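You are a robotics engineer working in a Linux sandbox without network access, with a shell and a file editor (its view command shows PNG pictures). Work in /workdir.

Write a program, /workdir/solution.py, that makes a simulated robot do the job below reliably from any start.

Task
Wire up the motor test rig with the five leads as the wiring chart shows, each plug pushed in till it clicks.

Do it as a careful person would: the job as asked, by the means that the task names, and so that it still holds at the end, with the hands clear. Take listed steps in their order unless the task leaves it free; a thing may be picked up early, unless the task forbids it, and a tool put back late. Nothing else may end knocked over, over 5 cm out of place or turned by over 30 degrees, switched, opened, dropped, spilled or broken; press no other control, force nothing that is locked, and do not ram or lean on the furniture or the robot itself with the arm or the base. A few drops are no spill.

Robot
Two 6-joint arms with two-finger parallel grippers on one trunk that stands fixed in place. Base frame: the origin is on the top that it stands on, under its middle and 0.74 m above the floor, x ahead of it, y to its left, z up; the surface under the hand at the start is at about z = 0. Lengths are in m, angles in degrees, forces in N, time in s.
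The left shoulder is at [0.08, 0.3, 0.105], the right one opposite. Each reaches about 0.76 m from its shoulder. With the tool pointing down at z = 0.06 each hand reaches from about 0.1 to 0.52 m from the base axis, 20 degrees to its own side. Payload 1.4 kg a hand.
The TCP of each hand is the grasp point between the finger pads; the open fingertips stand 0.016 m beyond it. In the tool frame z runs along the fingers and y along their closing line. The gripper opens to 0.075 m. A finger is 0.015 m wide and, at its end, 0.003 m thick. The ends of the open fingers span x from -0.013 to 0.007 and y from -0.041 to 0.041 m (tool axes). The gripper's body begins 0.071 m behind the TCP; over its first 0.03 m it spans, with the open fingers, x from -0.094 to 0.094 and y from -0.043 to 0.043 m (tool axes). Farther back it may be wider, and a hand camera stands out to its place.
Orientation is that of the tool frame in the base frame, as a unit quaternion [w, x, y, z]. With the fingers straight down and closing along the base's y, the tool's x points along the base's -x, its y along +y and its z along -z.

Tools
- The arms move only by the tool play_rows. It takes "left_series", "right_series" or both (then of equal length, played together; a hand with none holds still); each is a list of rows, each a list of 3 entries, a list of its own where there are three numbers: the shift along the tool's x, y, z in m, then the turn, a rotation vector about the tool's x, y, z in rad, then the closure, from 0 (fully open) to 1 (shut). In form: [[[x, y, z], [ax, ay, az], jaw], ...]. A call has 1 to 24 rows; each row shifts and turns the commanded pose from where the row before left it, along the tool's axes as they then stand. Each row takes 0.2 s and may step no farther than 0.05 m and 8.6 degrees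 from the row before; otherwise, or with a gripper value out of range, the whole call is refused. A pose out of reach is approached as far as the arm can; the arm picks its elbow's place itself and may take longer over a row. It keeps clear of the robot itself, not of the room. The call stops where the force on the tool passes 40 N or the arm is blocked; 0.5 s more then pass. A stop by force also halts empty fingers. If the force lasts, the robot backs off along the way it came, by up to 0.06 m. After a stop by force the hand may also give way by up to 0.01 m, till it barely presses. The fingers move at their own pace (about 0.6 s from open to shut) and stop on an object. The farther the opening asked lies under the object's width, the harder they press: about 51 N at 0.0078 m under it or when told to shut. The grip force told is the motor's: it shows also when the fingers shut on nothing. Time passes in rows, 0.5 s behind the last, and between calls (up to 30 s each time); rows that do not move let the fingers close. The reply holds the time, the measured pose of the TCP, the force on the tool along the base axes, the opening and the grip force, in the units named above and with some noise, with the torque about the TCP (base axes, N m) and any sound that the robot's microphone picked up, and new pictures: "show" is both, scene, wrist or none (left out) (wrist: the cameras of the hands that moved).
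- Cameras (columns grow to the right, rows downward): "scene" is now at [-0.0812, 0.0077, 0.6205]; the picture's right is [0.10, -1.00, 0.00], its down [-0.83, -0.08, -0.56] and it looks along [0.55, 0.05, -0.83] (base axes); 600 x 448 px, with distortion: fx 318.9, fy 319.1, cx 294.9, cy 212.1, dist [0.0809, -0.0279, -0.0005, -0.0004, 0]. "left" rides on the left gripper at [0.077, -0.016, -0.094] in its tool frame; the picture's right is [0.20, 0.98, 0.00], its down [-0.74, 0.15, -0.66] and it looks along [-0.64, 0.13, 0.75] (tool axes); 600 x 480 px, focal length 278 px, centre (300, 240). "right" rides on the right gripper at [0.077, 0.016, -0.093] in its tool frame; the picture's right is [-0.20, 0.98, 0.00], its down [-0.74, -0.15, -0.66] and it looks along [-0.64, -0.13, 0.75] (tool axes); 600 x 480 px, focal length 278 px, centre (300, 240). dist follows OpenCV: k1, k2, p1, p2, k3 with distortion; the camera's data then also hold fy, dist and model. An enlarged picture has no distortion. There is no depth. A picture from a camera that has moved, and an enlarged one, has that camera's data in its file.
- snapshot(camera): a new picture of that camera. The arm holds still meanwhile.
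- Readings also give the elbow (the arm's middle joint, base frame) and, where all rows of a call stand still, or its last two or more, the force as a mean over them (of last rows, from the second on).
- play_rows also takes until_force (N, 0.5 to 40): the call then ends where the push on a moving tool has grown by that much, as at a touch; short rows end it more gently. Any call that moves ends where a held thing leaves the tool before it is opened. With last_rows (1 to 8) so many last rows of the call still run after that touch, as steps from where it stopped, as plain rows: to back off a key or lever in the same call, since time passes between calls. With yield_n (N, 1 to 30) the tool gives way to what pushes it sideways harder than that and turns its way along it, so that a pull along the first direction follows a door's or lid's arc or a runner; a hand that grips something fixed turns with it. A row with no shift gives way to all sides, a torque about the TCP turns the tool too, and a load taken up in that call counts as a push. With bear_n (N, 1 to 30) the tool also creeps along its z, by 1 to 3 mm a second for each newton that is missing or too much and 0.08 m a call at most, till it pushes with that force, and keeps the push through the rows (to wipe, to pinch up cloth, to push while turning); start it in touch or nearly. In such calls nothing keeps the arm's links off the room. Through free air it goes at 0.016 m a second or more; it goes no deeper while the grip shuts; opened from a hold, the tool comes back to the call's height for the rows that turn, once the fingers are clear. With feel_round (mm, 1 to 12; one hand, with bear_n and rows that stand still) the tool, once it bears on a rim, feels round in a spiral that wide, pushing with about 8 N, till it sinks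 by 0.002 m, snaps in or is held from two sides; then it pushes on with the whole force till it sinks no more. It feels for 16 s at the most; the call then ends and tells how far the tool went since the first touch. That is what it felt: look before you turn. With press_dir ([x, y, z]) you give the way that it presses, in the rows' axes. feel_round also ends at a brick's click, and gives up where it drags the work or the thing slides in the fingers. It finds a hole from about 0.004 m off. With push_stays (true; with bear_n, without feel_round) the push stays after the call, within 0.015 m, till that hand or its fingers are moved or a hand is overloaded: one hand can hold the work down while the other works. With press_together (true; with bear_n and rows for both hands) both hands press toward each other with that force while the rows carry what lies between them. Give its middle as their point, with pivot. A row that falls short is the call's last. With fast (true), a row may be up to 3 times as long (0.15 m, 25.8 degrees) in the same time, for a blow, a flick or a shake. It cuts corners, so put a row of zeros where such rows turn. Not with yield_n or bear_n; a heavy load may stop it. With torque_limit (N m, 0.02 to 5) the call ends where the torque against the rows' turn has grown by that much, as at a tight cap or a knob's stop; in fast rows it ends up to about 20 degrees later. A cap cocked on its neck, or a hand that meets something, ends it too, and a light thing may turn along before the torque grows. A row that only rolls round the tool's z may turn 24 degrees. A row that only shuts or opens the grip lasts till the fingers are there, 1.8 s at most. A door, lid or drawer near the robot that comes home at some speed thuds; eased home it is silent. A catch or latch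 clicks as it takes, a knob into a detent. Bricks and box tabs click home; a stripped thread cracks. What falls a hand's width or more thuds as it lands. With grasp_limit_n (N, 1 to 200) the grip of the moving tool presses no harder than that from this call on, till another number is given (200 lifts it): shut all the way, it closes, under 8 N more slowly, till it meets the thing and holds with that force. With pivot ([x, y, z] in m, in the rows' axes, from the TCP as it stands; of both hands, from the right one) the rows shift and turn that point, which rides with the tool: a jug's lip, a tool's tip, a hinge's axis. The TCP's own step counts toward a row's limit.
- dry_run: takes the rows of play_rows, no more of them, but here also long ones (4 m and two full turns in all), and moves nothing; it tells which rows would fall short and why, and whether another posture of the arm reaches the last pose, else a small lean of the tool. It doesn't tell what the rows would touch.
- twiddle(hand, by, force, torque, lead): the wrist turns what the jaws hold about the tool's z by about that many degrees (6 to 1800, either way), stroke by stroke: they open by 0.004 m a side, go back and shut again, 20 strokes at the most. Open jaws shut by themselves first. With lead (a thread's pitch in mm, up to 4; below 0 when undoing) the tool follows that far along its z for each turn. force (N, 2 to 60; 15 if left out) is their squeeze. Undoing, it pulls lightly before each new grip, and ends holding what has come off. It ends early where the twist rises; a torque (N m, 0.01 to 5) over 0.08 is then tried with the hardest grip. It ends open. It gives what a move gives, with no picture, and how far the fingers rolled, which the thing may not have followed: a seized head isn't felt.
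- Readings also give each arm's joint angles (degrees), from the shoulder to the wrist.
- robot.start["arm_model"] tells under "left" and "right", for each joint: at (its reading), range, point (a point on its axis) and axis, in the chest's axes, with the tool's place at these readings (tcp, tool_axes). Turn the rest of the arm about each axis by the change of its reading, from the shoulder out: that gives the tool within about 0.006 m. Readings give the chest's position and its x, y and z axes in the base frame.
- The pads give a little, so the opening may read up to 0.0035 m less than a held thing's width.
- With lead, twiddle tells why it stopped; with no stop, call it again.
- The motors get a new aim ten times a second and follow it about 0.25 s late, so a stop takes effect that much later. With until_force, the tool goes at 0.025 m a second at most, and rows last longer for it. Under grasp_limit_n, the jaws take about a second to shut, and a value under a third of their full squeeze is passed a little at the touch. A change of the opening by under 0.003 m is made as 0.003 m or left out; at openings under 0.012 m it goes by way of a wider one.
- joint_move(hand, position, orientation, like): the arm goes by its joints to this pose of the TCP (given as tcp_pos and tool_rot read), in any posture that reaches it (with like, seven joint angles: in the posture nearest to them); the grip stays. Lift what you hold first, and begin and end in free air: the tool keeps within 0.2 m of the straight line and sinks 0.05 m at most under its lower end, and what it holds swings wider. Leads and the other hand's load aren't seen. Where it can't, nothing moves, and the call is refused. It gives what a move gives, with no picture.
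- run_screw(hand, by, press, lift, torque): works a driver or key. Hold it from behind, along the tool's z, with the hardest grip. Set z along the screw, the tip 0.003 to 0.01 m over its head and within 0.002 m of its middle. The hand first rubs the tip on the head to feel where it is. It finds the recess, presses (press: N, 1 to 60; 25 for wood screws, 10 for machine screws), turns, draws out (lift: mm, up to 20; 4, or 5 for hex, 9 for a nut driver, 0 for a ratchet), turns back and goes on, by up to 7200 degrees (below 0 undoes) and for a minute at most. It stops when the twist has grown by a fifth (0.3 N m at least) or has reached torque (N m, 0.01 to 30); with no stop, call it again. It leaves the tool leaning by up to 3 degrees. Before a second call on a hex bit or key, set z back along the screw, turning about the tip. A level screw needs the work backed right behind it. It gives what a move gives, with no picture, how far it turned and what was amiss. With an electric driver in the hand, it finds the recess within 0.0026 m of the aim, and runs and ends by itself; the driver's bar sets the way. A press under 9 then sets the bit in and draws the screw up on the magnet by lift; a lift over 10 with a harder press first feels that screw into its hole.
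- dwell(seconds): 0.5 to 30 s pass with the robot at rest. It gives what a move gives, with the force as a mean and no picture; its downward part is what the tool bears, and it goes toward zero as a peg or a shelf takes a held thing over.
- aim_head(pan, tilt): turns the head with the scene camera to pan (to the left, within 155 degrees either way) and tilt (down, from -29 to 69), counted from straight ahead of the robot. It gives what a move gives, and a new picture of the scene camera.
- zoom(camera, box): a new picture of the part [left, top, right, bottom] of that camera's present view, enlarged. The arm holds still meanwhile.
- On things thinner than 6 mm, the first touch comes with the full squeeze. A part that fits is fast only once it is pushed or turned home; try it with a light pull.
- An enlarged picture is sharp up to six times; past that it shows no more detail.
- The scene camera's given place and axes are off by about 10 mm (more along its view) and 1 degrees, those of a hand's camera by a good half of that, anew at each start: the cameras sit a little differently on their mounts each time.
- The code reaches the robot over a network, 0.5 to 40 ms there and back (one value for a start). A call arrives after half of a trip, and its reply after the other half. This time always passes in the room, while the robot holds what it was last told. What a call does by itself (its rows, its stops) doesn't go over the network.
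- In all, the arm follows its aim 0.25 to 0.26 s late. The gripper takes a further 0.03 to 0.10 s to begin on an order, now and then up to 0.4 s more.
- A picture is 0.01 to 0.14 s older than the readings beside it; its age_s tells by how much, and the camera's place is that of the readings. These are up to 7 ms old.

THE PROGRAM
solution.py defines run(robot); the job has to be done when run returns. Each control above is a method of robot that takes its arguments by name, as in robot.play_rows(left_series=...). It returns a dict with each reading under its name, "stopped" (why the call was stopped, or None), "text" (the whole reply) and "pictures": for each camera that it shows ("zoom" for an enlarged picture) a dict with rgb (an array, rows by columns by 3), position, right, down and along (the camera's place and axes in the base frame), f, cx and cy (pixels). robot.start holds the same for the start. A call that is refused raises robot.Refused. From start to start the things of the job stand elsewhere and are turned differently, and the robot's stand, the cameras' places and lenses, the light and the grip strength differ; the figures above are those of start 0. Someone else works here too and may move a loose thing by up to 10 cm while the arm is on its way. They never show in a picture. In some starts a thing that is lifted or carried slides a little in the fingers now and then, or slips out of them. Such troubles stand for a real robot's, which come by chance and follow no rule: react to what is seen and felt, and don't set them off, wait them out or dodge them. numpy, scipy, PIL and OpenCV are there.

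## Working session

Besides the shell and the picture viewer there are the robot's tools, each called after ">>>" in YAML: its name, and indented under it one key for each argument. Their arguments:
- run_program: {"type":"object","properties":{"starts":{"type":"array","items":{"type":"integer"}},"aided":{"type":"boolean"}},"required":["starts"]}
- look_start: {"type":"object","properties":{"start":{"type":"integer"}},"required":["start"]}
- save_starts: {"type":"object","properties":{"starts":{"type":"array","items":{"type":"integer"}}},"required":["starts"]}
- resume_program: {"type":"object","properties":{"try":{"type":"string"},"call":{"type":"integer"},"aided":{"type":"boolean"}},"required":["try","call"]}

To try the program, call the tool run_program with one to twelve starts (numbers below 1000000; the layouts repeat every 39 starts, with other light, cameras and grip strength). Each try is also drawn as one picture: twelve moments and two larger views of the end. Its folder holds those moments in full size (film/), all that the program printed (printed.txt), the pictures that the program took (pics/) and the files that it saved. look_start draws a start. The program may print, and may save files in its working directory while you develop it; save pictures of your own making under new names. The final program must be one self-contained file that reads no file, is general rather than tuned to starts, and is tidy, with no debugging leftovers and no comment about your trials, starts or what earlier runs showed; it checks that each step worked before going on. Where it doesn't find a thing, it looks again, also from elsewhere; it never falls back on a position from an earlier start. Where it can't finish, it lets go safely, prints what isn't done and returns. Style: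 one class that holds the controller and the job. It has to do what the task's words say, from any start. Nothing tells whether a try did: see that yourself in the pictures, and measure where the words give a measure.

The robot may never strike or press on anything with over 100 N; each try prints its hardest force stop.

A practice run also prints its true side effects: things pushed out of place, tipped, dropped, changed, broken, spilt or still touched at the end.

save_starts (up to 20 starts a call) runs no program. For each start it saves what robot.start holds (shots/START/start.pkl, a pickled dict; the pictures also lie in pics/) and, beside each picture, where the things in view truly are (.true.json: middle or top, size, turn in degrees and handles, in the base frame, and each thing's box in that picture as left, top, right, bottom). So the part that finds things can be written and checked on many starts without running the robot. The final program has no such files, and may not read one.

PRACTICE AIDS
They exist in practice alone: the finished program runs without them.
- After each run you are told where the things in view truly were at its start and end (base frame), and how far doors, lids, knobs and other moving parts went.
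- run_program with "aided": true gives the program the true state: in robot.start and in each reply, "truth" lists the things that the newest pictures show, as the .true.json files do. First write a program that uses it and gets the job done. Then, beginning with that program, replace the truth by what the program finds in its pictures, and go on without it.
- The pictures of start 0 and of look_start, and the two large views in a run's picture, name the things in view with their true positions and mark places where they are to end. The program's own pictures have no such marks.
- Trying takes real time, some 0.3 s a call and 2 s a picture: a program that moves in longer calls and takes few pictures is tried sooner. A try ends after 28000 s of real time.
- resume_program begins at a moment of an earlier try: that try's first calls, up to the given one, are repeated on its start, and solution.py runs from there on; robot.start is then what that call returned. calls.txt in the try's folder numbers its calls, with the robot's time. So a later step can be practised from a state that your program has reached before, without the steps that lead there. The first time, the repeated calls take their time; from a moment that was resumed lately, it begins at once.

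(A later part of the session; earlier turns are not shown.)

```bash
cd /workdir && sed -n 1,330p part1.py
```

```text
"""Wires the motor test rig: finds each plug, takes it by its rear and pushes it straight into its socket."""
import itertools
from types import SimpleNamespace as Record

import cv2
import numpy as np
from scipy.spatial import cKDTree
from scipy.spatial.transform import Rotation

MM = 0.001
DEG = np.pi / 180
AHEAD, LEFT, UP = np.eye(3)

# Rig frame: origin on the bench under the tester's socket B, x into the boxes, y to the left, z up.
# Each socket has its y, and the colour of the lead that the wiring chart gives it.
SOCKETS = {
    "supply OUTPUT": (164.2 * MM, "yellow"),
    "tester POWER": (61 * MM, "yellow"),
    "tester A": (28 * MM, "blue"),
    "tester B": (0 * MM, "red"),
    "tester C": (-28 * MM, "orange"),
    "tester SENSOR": (-61 * MM, "white"),
    "motor SENSOR": (-152.9 * MM, "white"),
    "motor A": (-186.8 * MM, "blue"),
    "motor B": (-214.7 * MM, "red"),
    "motor C": (-242.7 * MM, "orange"),
}
ORDER = ("white", "blue", "orange", "red", "yellow")
SOCKET_Z, LABEL_Z = 35.8 * MM, 51.1 * MM
BOXES = np.array([[(0, 135, 0), (62, 194, 63)], [(0, -82, 0), (62, 82, 63)], [(0, -260, 0), (62, -130, 59)]]) * MM
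MOTOR = np.array([[(10, -171, 59), (52, -162, 105)], [(13, -245, 59), (50, -143, 101)]]) * MM
FOOT, RIM_WIDTH, TEXEL = 0.6 * MM, 0.7 * MM, 0.25 * MM

# Plug frame: origin at the shoulder that meets the socket's face, x towards the nose, y across the wide side.
# Body and nose are (length, width, height); rim is the half size of the bright line round the plug's socket.
ROUND = Record(body=np.array([25.8, 12, 12]) * MM, nose=np.array([10, 5.4, 5.4]) * MM, rim=(3.55 * MM, 3.55 * MM))
POWER = Record(body=np.array([24, 18, 11]) * MM, nose=np.array([8, 13.5, 6]) * MM, rim=(7.8 * MM, 3.9 * MM))
SENSOR = Record(body=np.array([24, 15, 10]) * MM, nose=np.array([8, 9.8, 3.8]) * MM, rim=(5.95 * MM, 2.65 * MM))
MIDDLE = -13 * MM * AHEAD
PLUGS = {"yellow": POWER, "white": SENSOR, "blue": ROUND, "red": ROUND, "orange": ROUND}
# Each colour's hue and its spread in degrees, and the saturation that it has at least.
HUES = {"yellow": (45, 8, 0.53), "orange": (16, 8, 0.46), "red": (-3, 8, 0.4), "blue": (-138, 15, 0.42),
        "brass": (40, 9, 0.56)}
WOOD = np.array([0.16, 0, -0.27])
# A cord's length, how far apart a lead's ends may be before one drags the other, and how near before they cross.
CORD, SPAN, ABREAST = 325 * MM, 195 * MM, 35 * MM

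# A finger is a fin whose front edge slopes forward, so a plug is held by its rear, with the hand leaning back.
# A grip tells where along the plug the fingers' heel goes, whether the hand faces its nose (1) or its cord, and the lean.
HEEL = np.array([7, 0, 16]) * MM
GRIPS = [Record(heel=heel * MM, way=way, tilt=tilt * DEG, on_cord=heel < -30)
         for heel, way in ((-24, 1), (-2, -1), (-13, 1), (-13, -1), (-50, 1), (-38, -1), (-68, 1), (-56, -1))
         for tilt in (30, 15, 0)]
REAR_GRIP = GRIPS[0]
FULL_OPENING, LEEWAY = 75 * MM, 13 * MM
# A finger's outline in the tool's frame, as x, thickness and z.
FINGER = np.array([(7, 22, -71), (7, 7.5, -8), (7, 3, 16), (-4.5, 3, 16), (-21, 6, -1), (-39, 11, -19), (-52, 15, -31),
                   (-62, 18, -38), (-73, 22, -43)]) * MM

# The six joints among the seven readings, their stiffness (N m / rad) and the lag that their friction causes.
JOINTS = [0, 1, 3, 4, 5, 6]
STIFFNESS = np.array([80.0, 80, 80, 15, 15, 15])
LAG = np.array([0.35, 1.15, 0.9, 0.8, 0.7, 0.65]) * DEG
# An elbow that stays farther behind its aim than this counts as blocked.
ELBOW, ELBOW_GIVE = 2, 5.6 * DEG


class Setback(Exception):
    """A step did not work out; the job goes on from a fresh look."""


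# Geometry

def pose(rot=np.eye(3), pos=(0, 0, 0)):
    out = np.eye(4)
    out[:3, :3], out[:3, 3] = rot, pos
    return out


def shift(pos):
    return pose(pos=pos)


def inverse(t):
    return pose(t[:3, :3].T, -t[:3, :3].T @ t[:3, 3])


def apply(t, points):
    return np.asarray(points, float) @ t[:3, :3].T + t[:3, 3]


def turn(vector):
    return Rotation.from_rotvec(vector).as_matrix()


def turn_of(rot):
    return Rotation.from_matrix(rot).as_rotvec()


def unit(v):
    return v / np.maximum(np.linalg.norm(v, axis=-1, keepdims=True), 1e-12)


def ramp(x, low, high):
    return np.clip((x - low) / (high - low), 0, 1)


def nudged(start, pivot, delta):
    """A pose shifted and turned about a pivot, all given in its own axes."""
    rot = turn(delta[3:])
    return start @ pose(rot, pivot + delta[:3] - rot @ pivot)


def twist(start, end):
    return np.concatenate([end[:3, 3] - start[:3, 3], turn_of(end[:3, :3] @ start[:3, :3].T)])


def heading(t):
    return np.arctan2(t[1, 0], t[0, 0])


def levelled(t):
    return pose(turn(heading(t) * UP), t[:3, 3])


def hand_pose(pos, yaw=0.0, tilt=0.0):
    """Fingers down, then swung forward by tilt, in a hand that faces along yaw."""
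    return pose(turn(yaw * UP) @ turn(-tilt * LEFT) @ np.diag([-1.0, 1, -1]), pos)


def on_edge(plug):
    return abs(plug[2, 1]) > 0.7


def section(plug, colour):
    """A plug's width and height as it lies."""
    return PLUGS[colour].body[[2, 1] if on_edge(plug) else [1, 2]]


def grip_pose(plug, colour, grip=REAR_GRIP):
    """Where the tool has to be to hold a plug. It follows the plug's slope as far as the hand stays off the bench."""
    slope = 0.0 if grip.on_cord else np.arcsin(plug[2, 0])
    heel = apply(levelled(plug) @ pose(turn(-slope * LEFT)), (grip.heel, 0, -section(plug, colour)[1] / 2))
    tilt = np.clip(grip.tilt + grip.way * slope, 0, REAR_GRIP.tilt + 4 * DEG)
    return hand_pose(heel, heading(plug) + np.pi * (grip.way < 0), tilt) @ shift(-HEEL)


def seat_of(socket):
    return shift((0, SOCKETS[socket][0], SOCKET_Z))


def plug_for(socket):
    return PLUGS[SOCKETS[socket][1]]


def nose_of(colour):
    return PLUGS[colour].nose[0] * AHEAD


def hand_points(opening):
    """Points over the outside of the fingers and of the gripper's body, in the tool's frame."""
    outline = np.vstack([np.linspace(a, b, 8) for a, b in zip(FINGER, FINGER[1:])])
    fingers = [outline * (1, side * outer, 1) + side * opening / 2 * LEFT for side in (-1, 1) for outer in (0, 1)]
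    body = list(itertools.product(np.linspace(-94, 94, 17), np.linspace(-45, 45, 9), (-71, -101, -131)))
    return np.vstack([*fingers, np.array(body) * MM])


def clearance(points, boxes):
    """The least distance of points from boxes that are given by their lowest and highest corners."""
    apart = np.maximum(boxes[:, 0] - points[:, None], points[:, None] - boxes[:, 1])
    return (np.linalg.norm(np.maximum(apart, 0), axis=-1) + np.minimum(apart.max(-1), 0)).min()


# Arm kinematics

def make_chain(start, hand):
    model = start["arm_model"][hand]
    chest = pose(np.array(start["chest axes"]).T, start["chest position"])
    tool = pose(Rotation.from_matrix(np.array(model["tool_axes"]).T).as_matrix(), model["tcp"])
    return Record(at=np.array(model["at"])[JOINTS] * DEG, limits=np.array(model["range"])[JOINTS] * DEG,
                  axes=unit(np.array(model["axis"])[JOINTS] @ chest[:3, :3].T),
                  points=apply(chest, np.array(model["point"])[JOINTS]), tool=chest @ tool)


def forward(chain, joints):
    """The tool's pose and Jacobian at these joint angles."""
    link, axes, points = np.eye(4), [], []
    for axis, point, rot in zip(chain.axes, chain.points, turn(chain.axes * (joints - chain.at)[:, None])):
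        axes.append(link[:3, :3] @ axis)
        points.append(apply(link, point))
        link = link @ pose(rot, point - rot @ point)
    tool = link @ chain.tool
    return tool, np.vstack([np.cross(axes, tool[:3, 3] - np.array(points)).T, np.transpose(axes)])


def joints_for(chain, tool, joints):
    """Joint angles near the given ones that reach a pose, and by how much they miss it."""
    for _ in range(30):
        now, jacobian = forward(chain, joints)
        miss = twist(now, tool)
        if abs(miss).max() < 1e-6:
            break
        step = np.linalg.solve(jacobian.T @ jacobian + 1e-6 * np.eye(6), jacobian.T @ miss)
        joints = joints + step * min(1, 0.4 / abs(step).max())
    return joints, np.linalg.norm(miss)


def slack(chain, tool):
    """How far (rad) the joints stay from their limits, and the elbow from being straight, at a pose."""
    joints, miss = joints_for(chain, tool, chain.at)
    room = np.minimum(joints - chain.limits[:, 0], chain.limits[:, 1] - joints)
    return min(room.min(), joints[2] - 20 * DEG) if miss < 1e-4 else -1.0


# Pictures

def find_white(bench):
    """The colour that grey would have in a camera's pictures, judged from a patch that mostly shows the bench."""
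    level = np.log(cv2.blur(bench.astype(np.float32), (5, 5)).reshape(-1, 3) + 6)
    return np.exp(np.median(level - level[:, 1:2], 0) - WOOD + np.percentile(level[:, 0], 65))


def likeness(rgb, white, look):
    """How much (0 to 1) colours look like a lead's colour, like brass, like black rubber or like a finger."""
    red, green, blue = np.moveaxis((np.maximum(rgb, 0) + 4) / white, -1, 0)
    level = np.maximum(np.maximum(red, green), blue)
    chroma = (red - (green + blue) / 2 + 0.866j * (green - blue)) / level
    if look == "white":
        return ramp(abs(chroma), 0.24, 0.13) * ramp(level, 0.42, 0.58)
    if look == "grey":
        return ramp(abs(chroma), 0.24, 0.13)
    if look == "rubber":
        return ramp(abs(chroma), 0.8, 0.5) * ramp(level, 0.6, 0.4)
    if look == "finger":
        return ramp(abs(chroma), 0.27, 0.16) * ramp(level, 0.9, 0.65)
    hue, spread, saturation = HUES[look]
    off = abs(np.angle(chroma * np.exp(-1j * hue * DEG), deg=True))
    return ramp(off, 1.7 * spread, spread) * ramp(abs(chroma), saturation - 0.14, saturation) * ramp(level, 0.1, 0.18)


def make_view(picture, white, correction=np.eye(4)):
    axes = Rotation.from_matrix(np.array([picture["right"], picture["down"], picture["along"]]).T).as_matrix()
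    rgb = picture["rgb"].astype(np.float32)
    camera = pose(axes, picture["position"]) @ correction
    return Record(rgb=rgb, soft=cv2.GaussianBlur(rgb, (0, 0), 0.7), pale=rgb.min(2), white=white,
                  f=picture["f"], centre=np.array([picture["cx"], picture["cy"]]) - 0.5,
                  camera=camera, to_camera=inverse(camera))


def project(view, points):
    return points[..., :2] / np.maximum(points[..., 2:], 0.01) * view.f + view.centre


def pixels(view, frame, points):
    """Where points, given in a frame, show in a view."""
    return project(view, apply(view.to_camera @ frame, points))


def in_picture(view, uv, margin=0.0):
    height, width = view.rgb.shape[:2]
    return (uv >= margin).all(-1) & (uv <= np.array([width, height]) - 1 - margin).all(-1)


def sample(image, uv):
    uv = np.clip(uv, -2000, 4000).astype(np.float32)
    return cv2.remap(image, uv[..., 0], uv[..., 1], cv2.INTER_LINEAR, borderMode=cv2.BORDER_REPLICATE)


def best_peak(response, offsets):
    """Place (between samples) and height of each row's highest response."""
    rows = np.arange(len(response))
    k = np.clip(response.argmax(1), 1, response.shape[1] - 2)
    a, b, c = response[rows, k - 1], response[rows, k], response[rows, k + 1]
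    between = np.clip(0.5 * (a - c) / np.minimum(a - 2 * b + c, -1e-6), -1, 1)
    return offsets[k] + between * (offsets[1] - offsets[0]), np.where((b >= a) & (b >= c), b, 0.0)


def point_marks(view, points, found, weight, owner):
    """Marks that tie model points to pixels in both directions."""
    return Record(view=view, points=np.repeat(points, 2, 0), normals=np.tile(np.eye(2), (len(points), 1)),
                  found=np.repeat(found, 2, 0), weight=np.repeat(weight, 2), owner=np.repeat(owner, 2))


def solve_pose(marks, start, pivot, sigma, delta, tolerance):
    """Robust least squares for a small change of a pose, held back by a prior."""
    for _ in range(4):
        normal = np.diag(1 / sigma ** 2)
        rhs = -delta / sigma ** 2
        now = nudged(start, pivot, delta)
        for m in marks:
            seen = m.view.to_camera @ now
            cam = apply(seen, m.points)
            m.miss = ((m.found - project(m.view, cam)) * m.normals).sum(1)
            depth = cam[:, 2:]
            grad = np.hstack([m.normals, -(m.normals * cam[:, :2] / depth).sum(1, keepdims=True)])
            grad = grad * m.view.f / depth @ seen[:3, :3]
            jacobian = np.hstack([grad @ turn(delta[3:]).T, np.cross(m.points - pivot, grad)])
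            weight = m.weight / (1 + (m.miss / tolerance) ** 2) ** 2
            normal += jacobian.T @ (jacobian * weight[:, None])
            rhs += jacobian.T @ (weight * m.miss)
        delta = delta + np.linalg.solve(normal, rhs)
    return delta


# Finding the rig

def on_face(y, z):
    y, z = np.broadcast_arrays(y, z)
    return np.stack([0 * y, y, z], -1)


def face_patch(view, rig, y, z, half, step=TEXEL):
    """The boxes' front plane round (y, z) as seen square-on, and whether each texel is in the picture."""
    ys, zs = (np.arange(-round(h / step), round(h / step) + 1) * step for h in half)
    uv = pixels(view, rig, on_face(y + ys, z + zs[:, None]))
    return sample(view.pale, uv), in_picture(view, uv, 2)


def learn_labels(views, rig):
    """Cuts the lettering over each socket out of the views; a word is kept whole and in three parts."""
    labels = []
    for socket, (y, _) in SOCKETS.items():
        view = min(views, key=lambda v: np.linalg.norm(pixels(v, rig, on_face(y, LABEL_Z)) - (300, 224)))
        if plug_for(socket) is ROUND:
            cuts = [(y, (5.5 * MM, 5.5 * MM), True, True)]
        else:
            cuts = [(y, (13.5 * MM, 4.5 * MM), True, False)]
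            cuts += [(y + k * 7.5 * MM, (4.5 * MM, 4 * MM), False, True) for k in (-1, 0, 1)]
        for at, half, coarse, fine in cuts:
            patch = cv2.GaussianBlur(face_patch(view, rig, at, LABEL_Z, half)[0], (0, 0), 0.8)
```

```bash
cd /workdir && sed -n 330,799p part1.py
```

```text
            patch = cv2.GaussianBlur(face_patch(view, rig, at, LABEL_Z, half)[0], (0, 0), 0.8)
            labels.append(Record(socket=socket, y=at, half=np.array(half), patch=patch, coarse=coarse, fine=fine))
    return labels


def match_label(view, rig, label, search):
    """How well a label matches at each offset within the search range."""
    patch, inside = face_patch(view, rig, label.y, LABEL_Z, label.half + search)
    if not inside.any():
        return None
    patch = cv2.GaussianBlur(patch, (0, 0), 1.5)
    size = label.patch.shape[::-1]
    spread = cv2.blur(patch ** 2, size) - cv2.blur(patch, size) ** 2
    valid = (cv2.blur(inside.astype(np.float32), size) > 0.99) & (spread > 25)
    a, b = size[1] // 2, size[0] // 2
    return cv2.matchTemplate(patch, label.patch, cv2.TM_CCOEFF_NORMED) * valid[a:-a, b:-b]


def peaks_of(score, least, size=21):
    rows, columns = np.nonzero((score > least) & (score == cv2.dilate(score, np.ones((size, size)))))
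    return sorted(zip(score[rows, columns], rows, columns), reverse=True)


def landmark_candidates(view, rig, labels, rims, reach):
    """Spots on the front plane that look like a rim or a label: (model place, seen place, score), as y + iz."""
    found = []
    for label in labels:
        score = match_label(view, rig, label, reach) if label.coarse else None
        for value, row, column in peaks_of(score, 0.55)[:3] if score is not None else ():
            at = complex(label.y, LABEL_Z)
            found.append((at, at + complex(column - len(score) // 2, row - len(score) // 2) * TEXEL, value))
    step, middle = 0.4 * MM, complex(-0.035, SOCKET_Z)
    flat, inside = face_patch(view, rig, middle.real, middle.imag, (0.225 + reach, reach + 6 * MM), step)
    flat = cv2.GaussianBlur(flat, (0, 0), 0.7)
    valid = inside & (cv2.blur(flat ** 2, (21, 15)) - cv2.blur(flat, (21, 15)) ** 2 > 9)
    for plug in (ROUND, POWER, SENSOR):
        a, b = plug.rim
        best = np.zeros_like(flat)
        for sy, sz in ((1, 1), (0.9, 0.86), (1.1, 1.14)):
            ny, nz = int((a + 3 * MM) / step), int((b + 2.6 * MM) / step)
            ty, tz = np.meshgrid(np.arange(-ny, ny + 1) * step / sy, np.arange(-nz, nz + 1) * step / sz)
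            away = np.hypot(ty, tz) - a if plug is ROUND else np.maximum(abs(ty) - a, abs(tz) - b)
            template = np.exp(-0.5 * (away / (0.55 * MM)) ** 2) - 0.15 * (away < 0)
            score = cv2.matchTemplate(flat, template.astype(np.float32), cv2.TM_CCOEFF_NORMED)
            best = np.maximum(best, np.pad(score, ((nz, nz), (ny, ny))))
        for value, row, column in peaks_of(best * valid, 0.5)[:10]:
            seen = middle + complex(column - flat.shape[1] // 2, row - flat.shape[0] // 2) * step
            places = [complex(SOCKETS[s][0], SOCKET_Z) for s in rims if plug_for(s) is plug]
            found += [(at, seen, value) for at in places if abs(at - seen) < 1.4 * reach]
    return found


def match_landmarks(view, rig, labels, rims, reach):
    """The largest set of landmark candidates that fit the rig's layout together, as marks."""
    found = landmark_candidates(view, rig, labels, rims, reach)
    if len(found) < 2:
        return None
    model, seen, score = (np.array(column) for column in zip(*found))
    best, chosen = 0.0, None
    for i, j in itertools.combinations(range(len(found)), 2):
        span = model[j] - model[i]
        if not 0 < abs(span) < 0.16:
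            continue
        gain = (seen[j] - seen[i]) / span
        if not 0.8 < abs(gain) < 1.25 or abs(np.angle(gain)) > 10 * DEG:
            continue
        far = np.minimum(abs(model - model[i]), abs(model - model[j]))
        off = abs(seen[i] + gain * (model - model[i]) - seen) / np.minimum(2 * MM + 0.06 * far, 7 * MM)
        hit = off < 1
        total = ((score - 0.3) * (1 - 0.3 * off ** 2))[hit].sum() - 0.15 * (abs(seen[i] - model[i]) / reach) ** 2
        if total > best:
            best, chosen = total, hit
    if chosen is None:
        return None
    points, spots = (on_face(c[chosen].real, c[chosen].imag) for c in (model, seen))
    return point_marks(view, points, pixels(view, rig, spots), np.ones(len(points)), np.zeros(len(points)))


def label_marks(view, rig, labels, search):
    """Measures the labels near where they are expected."""
    rows = []
    for label in labels:
        score = match_label(view, rig, label, search + 2 * TEXEL) if label.fine else None
        if score is None or score.max() < 0.7:
            continue
        row, column = np.unravel_index(score.argmax(), score.shape)
        offsets = (np.arange(len(score)) - len(score) // 2) * TEXEL
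        (dy, dz), heights = best_peak(np.array([score[row], score[:, column]]), offsets)
        if heights.all():
            found = pixels(view, rig, on_face(label.y + dy, LABEL_Z + dz))
            rows.append((on_face(label.y, LABEL_Z), found, 2 + 14 * ramp(score.max(), 0.75, 0.92), label.socket))
    return point_marks(view, *(np.array(column) for column in zip(*rows))) if rows else None


def rim_outline(plug):
    """Points along a socket's bright rim in the (y, z) plane, and the tangents there."""
    a, b = plug.rim
    if plug is ROUND:
        angle = np.arange(20) * np.pi / 10
        ring = np.stack([np.cos(angle), np.sin(angle)], 1)
        return a * ring, ring[:, ::-1] * [-1, 1]
    long = [(y, side * b) for side in (-1, 1) for y in np.linspace(-a + 1.5 * MM, a - 1.5 * MM, 6)]
    short = [(side * a, z) for side in (-1, 1) for z in np.linspace(-b + 1.5 * MM, b - 1.5 * MM, 4)]
    return np.array(long + short), np.array([(1.0, 0.0)] * len(long) + [(0.0, 1.0)] * len(short))


def edge_marks(view, rig, rims, search):
    """Measures the open sockets' rims and the boxes' lower edges near where they are expected."""
    points, tangents, owner = [], [], []
    for socket in rims:
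        outline, tangent = rim_outline(plug_for(socket))
        points.append(on_face(*(outline + [SOCKETS[socket][0], SOCKET_Z]).T))
        tangents.append(on_face(*tangent.T))
        owner += [socket] * len(outline)
    for low, high in BOXES[:, :, 1]:
        ys = np.arange(low + 5 * MM, high - 5 * MM, 4 * MM)
        points.append(on_face(ys, FOOT) + FOOT * AHEAD)
        tangents.append(np.tile(LEFT, (len(ys), 1)))
        owner += ["foot"] * len(ys)
    points, tangents, owner = np.vstack(points), np.vstack(tangents), np.array(owner)
    cam = apply(view.to_camera @ rig, points)
    uv = project(view, cam)
    keep = in_picture(view, uv, 5) & (cam[:, 2] > 0.04)
    if keep.sum() < 8:
        return None
    points, tangents, owner, cam, uv = (a[keep] for a in (points, tangents, owner, cam, uv))
    normals = unit(pixels(view, rig, points + MM * tangents) - uv)[:, ::-1] * [-1, 1]
    below = pixels(view, rig, points - MM * UP) - uv
    normals *= np.where((normals * below).sum(1) < 0, -1, 1)[:, None]
    scale = view.f / np.median(cam[:, 2])
    width = max(1.5, 0.9 * RIM_WIDTH * scale)
    offsets = np.linspace(-1, 1, 25) * max(search * scale, 1.5)
    line = uv[:, None] + offsets[:, None] * normals[:, None]
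    pale = cv2.GaussianBlur(view.pale, (0, 0), 0.4 * width)
    red = cv2.GaussianBlur(np.log(view.rgb[..., 0] + 20), (0, 0), 0.8)
    middle, before, after = (sample(pale, line + k * width * normals[:, None]) for k in (0, -1, 1))
    ridge = np.where(middle > np.maximum(before, after), (middle - 0.5 * (before + after)) / (middle + 15), 0)
    step = sample(red, line + normals[:, None]) - sample(red, line - normals[:, None])
    foot = owner == "foot"
    offset, strength = best_peak(np.where(foot[:, None], step, ridge), offsets)
    good = strength > np.where(foot, 0.12, 0.08)
    for socket in rims:
        good[owner == socket] &= good[owner == socket].sum() >= 11
    return Record(view=view, points=points, normals=normals, found=uv + offset[:, None] * normals,
                  weight=good * np.where(foot, 0.5, 3.0), owner=owner)


def refine_rig(views, start, labels, rims, pivot, sigma, delta):
    """The rig's pose from the edges and labels near a guess, with the rims and labels that confirm it."""
    for search, tolerance in ((3 * MM, 6), (1.5 * MM, 2), (1.2 * MM, 1), (0.8 * MM, 0.8)):
        rig = nudged(start, pivot, delta)
        edges = [m for m in (edge_marks(view, rig, rims, search) for view in views) if m]
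        words = [m for m in (label_marks(view, rig, labels, search) for view in views) if m]
        delta = solve_pose(edges + words, start, pivot, sigma, delta, tolerance)
    good_rims = {s for m in edges for s in rims if ((m.owner == s) & (m.weight > 0) & (abs(m.miss) < 0.9)).sum() >= 12}
    good_labels = {str(s) for m in words for s in m.owner[::2][abs(m.miss).reshape(-1, 2).max(1) < 1.5]}
    support = sum((m.weight * (abs(m.miss) < 1)).sum() for m in edges + words)
    return Record(pose=nudged(start, pivot, delta), rims=good_rims, labels=good_labels, support=support,
                  edges=edges, words=words)


def fit_rig(views, start, labels, rims, pivot, sigma, reach):
    """The better of two fits: from the expected pose, and from the landmarks found within reach of it."""
    delta = np.zeros(6)
    marks = [m for m in (match_landmarks(view, start, labels, rims, reach) for view in views) if m]
    for tolerance in (300, 10, 3):
        delta = solve_pose(marks, start, pivot, sigma, delta, tolerance)
    return max((refine_rig(views, start, labels, rims, pivot, sigma, guess) for guess in (delta, np.zeros(6))),
               key=lambda fit: fit.support)


# Finding plugs

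def lathe(*rings):
    angle = np.arange(32) * np.pi / 16
    return np.vstack([np.stack([x + 0 * angle, r * np.cos(angle), r * np.sin(angle)], 1) for x, r in rings])


def block(back, front, width, height, radius=0.0):
    signs = np.array(list(itertools.product((-1, 1), repeat=3)))
    ways = unit(np.array(list(itertools.product((0, 1), repeat=3))[1:], float))
    corner = np.array([front - back, width, height]) / 2 - radius + radius * ways
    return (signs[:, None] * corner).reshape(-1, 3) + [(front + back) / 2, 0, 0]


def plug_parts(colour):
    """Convex parts of a plug, from the cord to the nose, each with the look of its surface."""
    (length, width, height), nose = PLUGS[colour].body, PLUGS[colour].nose - 0.7 * MM * AHEAD
    end, root = (-length - 7.1 * MM, 3.22 * MM) if PLUGS[colour] is ROUND else (-length - 9.2 * MM, 3.41 * MM)
    parts = [(lathe((end - 12 * MM, 2.6 * MM), (end, 2.1 * MM)), "cord"),
             (lathe((end, 2.4 * MM), (-length, root)), "rubber")]
    if PLUGS[colour] is ROUND:
        radius, pin, chamfer = width / 2, nose[1] / 2, 1.5 * MM
        return parts + [(lathe((-length, radius - chamfer), (chamfer - length, radius)), "bevel"),
                        (lathe((chamfer - length, radius), (0, radius)), colour),
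                        (lathe((0, pin), (nose[0] - MM, pin), (nose[0], pin - MM)), "brass")]
    ribs = [block(x - 0.45 * MM, x + 0.45 * MM, width + 0.26 * MM, height + 0.26 * MM)
            for x in np.array([2.45, 5.45, 8.45]) * MM - length]
    return parts + [(p, colour) for p in (block(-length, 0, width, height, 1.1 * MM), *ribs, block(0, *nose))]


def hull_of(view, frame, vertices):
    uv = pixels(view, frame, vertices)
    order = cv2.convexHull(uv.astype(np.float32), returnPoints=False)[:, 0]
    order = order[np.linalg.norm(np.roll(uv[order], -1, 0) - uv[order], axis=1) > 1e-3]
    edges = np.roll(uv[order], -1, 0) - uv[order]
    normals = unit(edges[:, ::-1] * [1, -1])
    normals *= np.sign(((uv[order] - uv.mean(0)) * normals).sum())
    return Record(vertices=vertices[order], uv=uv[order], normals=normals, lengths=np.linalg.norm(edges, axis=1))


def outside(hull, uv):
    """Distance in pixels by which points lie outside a convex outline (below 0: inside)."""
    return (uv @ hull.normals.T - (hull.uv * hull.normals).sum(1)).max(-1)


def behind_fingers(view, points):
    """Which points (base frame) the fingers hide from the hand's camera, or all but hide."""
    eye, points = (apply(inverse(view.tool), p) for p in (view.camera[:3, 3], points))
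    hidden = ((abs(points[:, 1]) > view.opening / 2 - 0.2 * MM) & (points[:, 0] < HEEL[0] + MM)
              & (points[:, 2] < HEEL[2] + MM) & (points[:, 0] - points[:, 2] > -22 * MM))
    for x in (HEEL[0], 0.0):
        at = eye + (points - eye) * np.minimum((x + 0.5 * MM - eye[0]) / (points[:, :1] - eye[0]), 1)
        beside = abs(at[:, 1]) - view.opening / 2
        thick = 4 * MM + 0.25 * (HEEL[2] - at[:, 2])
        hidden |= (at[:, 0] < HEEL[0] + MM) & (at[:, 2] < HEEL[2] + MM) & (beside > -0.8 * MM) & (beside < thick)
    return hidden


def edge_gate(inner, outer, white, look, colour):
    """How well the colours on both sides of an edge suit the outline of a plug's part."""
    if look == "rubber":
        dark, light = ((side / white).max(-1) + 0.03 for side in (inner, outer))
        return ramp(light / dark, 1.1, 1.5) * ramp(dark, 0.65, 0.48)
    own, other = (likeness(side, white, colour if look == "bevel" else look) for side in (inner, outer))
    gate = np.maximum(ramp(own - other, 0.1, 0.5), ramp(own, 0.3, 0.7) * (0.5 if look == "bevel" else 0.15))
    if look == "white":
        gate = np.maximum(gate, 0.6 * ramp(likeness(inner, white, "grey") - likeness(outer, white, "grey"), 0.2, 0.6))
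    return gate


def plug_marks(view, plug, colour, search):
    """Measures a plug's visible outline near where it is expected."""
    parts = plug_parts(colour)
    hulls = [hull_of(view, plug, vertices) for vertices, _ in parts]
    from_behind = (inverse(plug) @ view.camera)[0, 3] < -14 * MM
    scale = view.f / max((view.to_camera @ plug)[2, 3], 0.03)
    spacing, gap = max(1.5, 0.7 * MM * scale), max(1.5, 0.35 * MM * scale)
    offsets = np.linspace(-1, 1, 25) * max(search * scale, 1.5)
    out = []
    for i, (hull, (_, look)) in enumerate(zip(hulls, parts)):
        if look == "cord":
            continue
        run = np.concatenate([[0], np.cumsum(hull.lengths)])
        at = np.arange(0.5 * spacing, run[-1], spacing)
        k = np.searchsorted(run, at, side="right") - 1
        share = ((at - run[k]) / hull.lengths[k])[:, None]
        points = hull.vertices[k] * (1 - share) + np.roll(hull.vertices, -1, 0)[k] * share
        uv, normals = pixels(view, plug, points), hull.normals[k]
        keep = in_picture(view, uv, 4)
        for j, (other, (_, other_look)) in enumerate(zip(hulls, parts)):
            if j != i and (other_look == look or (j < i) == from_behind):
                keep &= outside(other, uv + 0.5 * gap * normals) > (0 if other_look == look else 0.6 * gap)
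        if hasattr(view, "tool"):
            keep &= ~behind_fingers(view, apply(plug, points))
        if not keep.any():
            continue
        points, uv, normals = points[keep], uv[keep], normals[keep]
        line = uv[:, None] + offsets[:, None] * normals[:, None]
        aside = normals[:, None]
        change = np.linalg.norm(sample(view.soft, line + aside) - sample(view.soft, line - aside), axis=-1)
        gate = edge_gate(*(sample(view.soft, line + k * gap * aside) for k in (-1, 1)), view.white, look, colour)
        offset, strength = best_peak(change * gate * (1 - 0.3 * (offsets / offsets[-1]) ** 2), offsets)
        weight = (strength > 2.5) * (0.5 if look == "brass" else 1.0)
        out.append((points, normals, uv + offset[:, None] * normals, weight))
    if not out:
        return None
    points, normals, found, weight = (np.concatenate(column) for column in zip(*out))
    return Record(view=view, points=points, normals=normals, found=found, weight=weight, scale=scale)


def fit_plug(view, start, colour, sigma, searches):
    """Refines a plug's pose, and tells what share of its outline is confirmed."""
    pivot, delta = MIDDLE, np.zeros(6)
    sigma = np.array(sigma) * [MM, MM, MM, 1e-4 if PLUGS[colour] is ROUND else DEG, DEG, DEG]
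    for search in np.array(searches) * MM:
        marks = plug_marks(view, nudged(start, pivot, delta), colour, search)
        if marks is None or len(marks.points) < 20:
            return Record(pose=start, agree=0.0, marks=None)
        delta = solve_pose([marks], start, pivot, sigma, delta, max(0.8, 0.4 * search * marks.scale))
    fits = (marks.weight > 0) & (abs(marks.miss) < max(1.0, 0.25 * MM * marks.scale))
    return Record(pose=nudged(start, pivot, delta), agree=fits.mean(), marks=marks)


def plug_probes(colour):
    """Points that show a lying plug's own colour, its dark boot, its cord, and the free bench around it."""
    (length, width, _), nose = PLUGS[colour].body, PLUGS[colour].nose
    xs = np.linspace(-length + 2.5 * MM, -1.5 * MM, 6)
    own = [(x, y * (width / 2 - 1.8 * MM)) for x in xs for y in (-1, 0, 1)]
    boot = [(-length - k * MM, 0) for k in (2.5, 4, 5.5)]
    cord = [(-length - k * MM, 0) for k in (14, 18, 22)]
    around = [(x, y * (width / 2 + 4.5 * MM)) for x in xs for y in (-1, 1)]
    around += [(nose[0] + 7 * MM, y * 4 * MM) for y in (-1, 0, 1)]
    return (np.array(points) + [length / 2, 0] for points in (own, boot, cord, around))


def spot_plugs(view, rig, colour, centre, half):
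    """Plugs of one colour that lie before or beside the boxes, within a window: (score, pose), best first."""
    length, _, height = PLUGS[colour].body
    xs, ys = (np.arange(c - half, c + half, MM) for c in centre[:2])
    x, y = np.meshgrid(xs, ys)
    cam = apply(view.to_camera @ rig, np.stack([x, y, 0 * x + height / 2], -1))
    uv = project(view, cam)
    seen = in_picture(view, uv) & (cam[..., 2] > 0.03) & ((x < -2 * MM) | (y < -0.285) | (y > 0.215))
    flat = sample(view.soft, uv)
    own, dark = (cv2.GaussianBlur((likeness(flat, view.white, look) * seen).astype(np.float32), (0, 0), 0.6)
                 for look in (colour, "rubber"))
    near = cv2.dilate(own, np.ones((7, 7)))
    rows, columns = np.nonzero(cv2.blur(own, (9, 9))[::2, ::2] > 0.6)
    if not len(rows):
        return []
    places = np.stack([columns, rows], 1)[:: len(rows) // 6000 + 1] * 2.0
    yaws = np.arange(36) * 10 * DEG
    scores = np.zeros((len(yaws), len(places)))
    for k, yaw in enumerate(yaws):
        body, boot, cord, around = (places[:, None] + p @ turn(yaw * UP)[:2, :2].T / MM for p in plug_probes(colour))
        scores[k] = (sample(own, body).mean(1) - sample(own, around).mean(1) + 0.25 * (sample(near, cord).mean(1) - 0.6)
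                     + (0.5 * sample(dark, boot) - 0.25 * sample(own, boot)).mean(1))
    found = []
    while len(found) < 5 and scores.max() > 0.45:
        k, i = np.unravel_index(scores.argmax(), scores.shape)
        middle = np.array([xs[0], ys[0], height / 2]) + np.append(places[i], 0) * MM
        rot = turn(yaws[k] * UP)
        found.append((scores[k, i], rig @ pose(rot, middle + rot[:, 0] * length / 2)))
        offset = (places - places[i]) * MM @ rot[:2, :2]
        scores[:, (abs(offset[:, 0]) < 0.8 * length) & (abs(offset[:, 1]) < 9 * MM)] = 0
    return found


def upright(plug, colour):
    """A plug's pose with its y level (a round one) or its z upward (a flat one), which looks the same."""
    if PLUGS[colour] is ROUND:
        across = unit(np.cross(UP, plug[:3, 0]))
        return pose(np.array([plug[:3, 0], across, np.cross(plug[:3, 0], across)]).T, plug[:3, 3])
    return plug if plug[2, 2] > 0 else plug @ pose(turn(np.pi * AHEAD))


def fit_spot(view, spot, colour, sigma, searches):
    """Fits a plug that was spotted on the bench; a flat one may also stand on its edge."""
    fit = fit_plug(view, spot, colour, sigma, searches)
    _, width, height = PLUGS[colour].body
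    if width > height and fit.agree < 0.9:
        other = fit_plug(view, spot @ pose(turn(np.pi / 2 * AHEAD), (width - height) / 2 * UP), colour, sigma, searches)
        fit = other if other.agree > fit.agree + 0.08 else fit
    return fit


def best_fit(view, start, colour, sigma):
    """Fits a plug from a few guesses round the expected pose, till one is well confirmed."""
    best = None
    for offset in np.array([(0, 0, 0), (3, 0, 1), (-3, 0, -1), (0, 0, 2), (0, 0, -2), (0, 2, 0), (0, -2, 0)]) * MM:
        fit = fit_plug(view, start @ shift(offset), colour, sigma, (2.5, 2, 1.5, 1, 0.7, 0.5))
        best = fit if best is None or fit.agree > best.agree else best
        if best.agree > 0.9:
            break
    return best


def loose_plugs(view, rig, colour, centre, half, least):
    """The plugs of one colour that lie within a window, if rated well enough: (rating, pose in the rig's frame)."""
    found = []
    for score, spot in spot_plugs(view, rig, colour, centre, half):
        about = spot @ pose(turn(np.pi * UP), -PLUGS[colour].body[0] * AHEAD)
        fit = fit_spot(view, spot, colour, (3, 3, 2, 3, 3, 10), (3, 2, 1.5, 1))
        if 0.55 < fit.agree < 0.8:
            other = fit_spot(view, about, colour, (3, 3, 2, 3, 3, 10), (3, 2, 1.5, 1))
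            fit = other if other.agree > fit.agree + 0.1 else fit
        if score + fit.agree > least:
            found.append((score + fit.agree, upright(inverse(rig) @ fit.pose, colour)))
    return found


def distinct(found, count):
    """The best few of some rated plugs, each taken once, from left to right."""
    plugs = []
    for _, plug in sorted(found, key=lambda f: -f[0]):
        if all(np.linalg.norm(apply(plug, MIDDLE) - apply(other, MIDDLE)) > 0.011 for other in plugs):
            plugs.append(plug)
    return sorted(plugs[:count], key=lambda plug: -apply(plug, -0.04 * AHEAD)[1])


def trace_lead(views, rig, colour, hanging):
    """The places (x, y) before the boxes where a lead shows. One that hangs from a socket slopes down to the bench."""
    x, y = np.meshgrid(np.arange(-0.33, -0.004, MM), np.arange(-0.45, 0.42, MM))
    z = 3 * MM + hanging * (SOCKET_Z - 3 * MM) * ramp(x, -0.16, -0.04)
    votes = np.zeros(x.shape)
    for view in views:
        uv = pixels(view, rig, np.stack([x, y, z], -1))
        flat = sample(view.soft, uv)
        own = likeness(flat, view.white, colour)
        if colour == "orange":
            own *= 1 - cv2.dilate(likeness(flat, view.white, "red"), np.ones((7, 7)))
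        votes += (own - 0.6) * in_picture(view, uv)
    mask = cv2.morphologyEx((votes > 0).astype(np.uint8), cv2.MORPH_OPEN, np.ones((3, 3)))
    _, regions, stats, _ = cv2.connectedComponentsWithStats(mask)
    return np.stack([x, y], -1)[(mask > 0) & (stats[regions, cv2.CC_STAT_AREA] > 70)]


def shows_plug(view, plug, colour):
    """Whether a view has a plug's colour where that plug would be."""
    uv = pixels(view, plug, np.outer(np.arange(-21, -2, 2) * MM, AHEAD))
    return likeness(sample(view.soft, uv[None]), view.white, colour).mean() > 0.35


def find_fingertips(views):
    """Pixels of the two fingers' ends, from views that share the hand's camera but not the background."""
    view, tips = views[0], []
    mask = np.min([likeness(v.soft, v.white, "finger") for v in views], 0) > 0.5
    _, regions = cv2.connectedComponents(cv2.morphologyEx(mask.astype(np.uint8), cv2.MORPH_OPEN, np.ones((3, 3))))
    for side in (-1, 1):
        heel = HEEL + side * (view.opening / 2 + 1.5 * MM) * LEFT
        tip, root = pixels(view, view.tool, [heel, heel + np.array([-4, side * 3, -35]) * MM])
        way = unit(tip - root)
        near = np.argwhere(regions > 0)[:, ::-1]
        near = near[(abs((near - tip) @ [way[1], -way[0]]) < 0.1 * view.f) & (abs((near - tip) @ way) < 0.14 * view.f)]
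        if len(near) < 300:
            return None
        owners = regions[near[:, 1], near[:, 0]]
        near = near[owners == np.bincount(owners).argmax()]
        height = near @ way
        tips.append(near[height > height.max() - 3].mean(0) + way)
    return np.array(tips)



# Keeping cords and plugs out of each other's way, all seen from above in the rig's frame

def along(plug, xs):
    """Points on the axis of a plug, or of each of many."""
    return plug[..., None, :2, 3] + np.array(xs)[:, None] * plug[..., None, :2, 0]


def sockets_of(colour):
    return [socket for socket in SOCKETS if SOCKETS[socket][1] == colour]


def wired_course(colour):
    """Where a lead hangs once both its plugs are in."""
    left, right = (SOCKETS[socket][0] for socket in sockets_of(colour))
    depth = 0.46 * np.sqrt(CORD ** 2 - (left - right) ** 2)
    t = np.linspace(0, 1, 120)
    loop = np.stack([-0.033 - 4 * depth * t * (1 - t), left + (right - left) * t * t * (3 - 2 * t)], 1)
    return np.vstack([loop, *(along(seat_of(socket), -0.033 * t[::10]) for socket in sockets_of(colour))])


def crowding(plug, colour, points, grip=REAR_GRIP, margin=0.0):
    """How much (0 to 1) the points of other leads are in the way of the fingers that would take a plug."""
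    probes = along(plug, grip.heel + grip.way * np.array([-2, 6, 14]) * MM)
    gap = cKDTree(np.vstack([points, (1, 1)])).query(probes)[0].min(-1) - PLUGS[colour].body[1] / 2
    return ramp(gap - margin, 13 * MM, 6 * MM)


def strain(plug, other):
    """By how much two plugs of a lead are too far apart to leave each other lying."""
    return np.maximum(np.linalg.norm(along(plug, [-0.09]) - along(other, [-0.09]), axis=-1)[..., 0] - SPAN, 0)


def crossing(plug, other, side):
    """By how much a plug fails to stay on its side (1 for left) of its lead's other one."""
    return np.maximum(ABREAST - side * (along(plug, [-0.02]) - along(other, [-0.02]))[..., 0, 1], 0)
```

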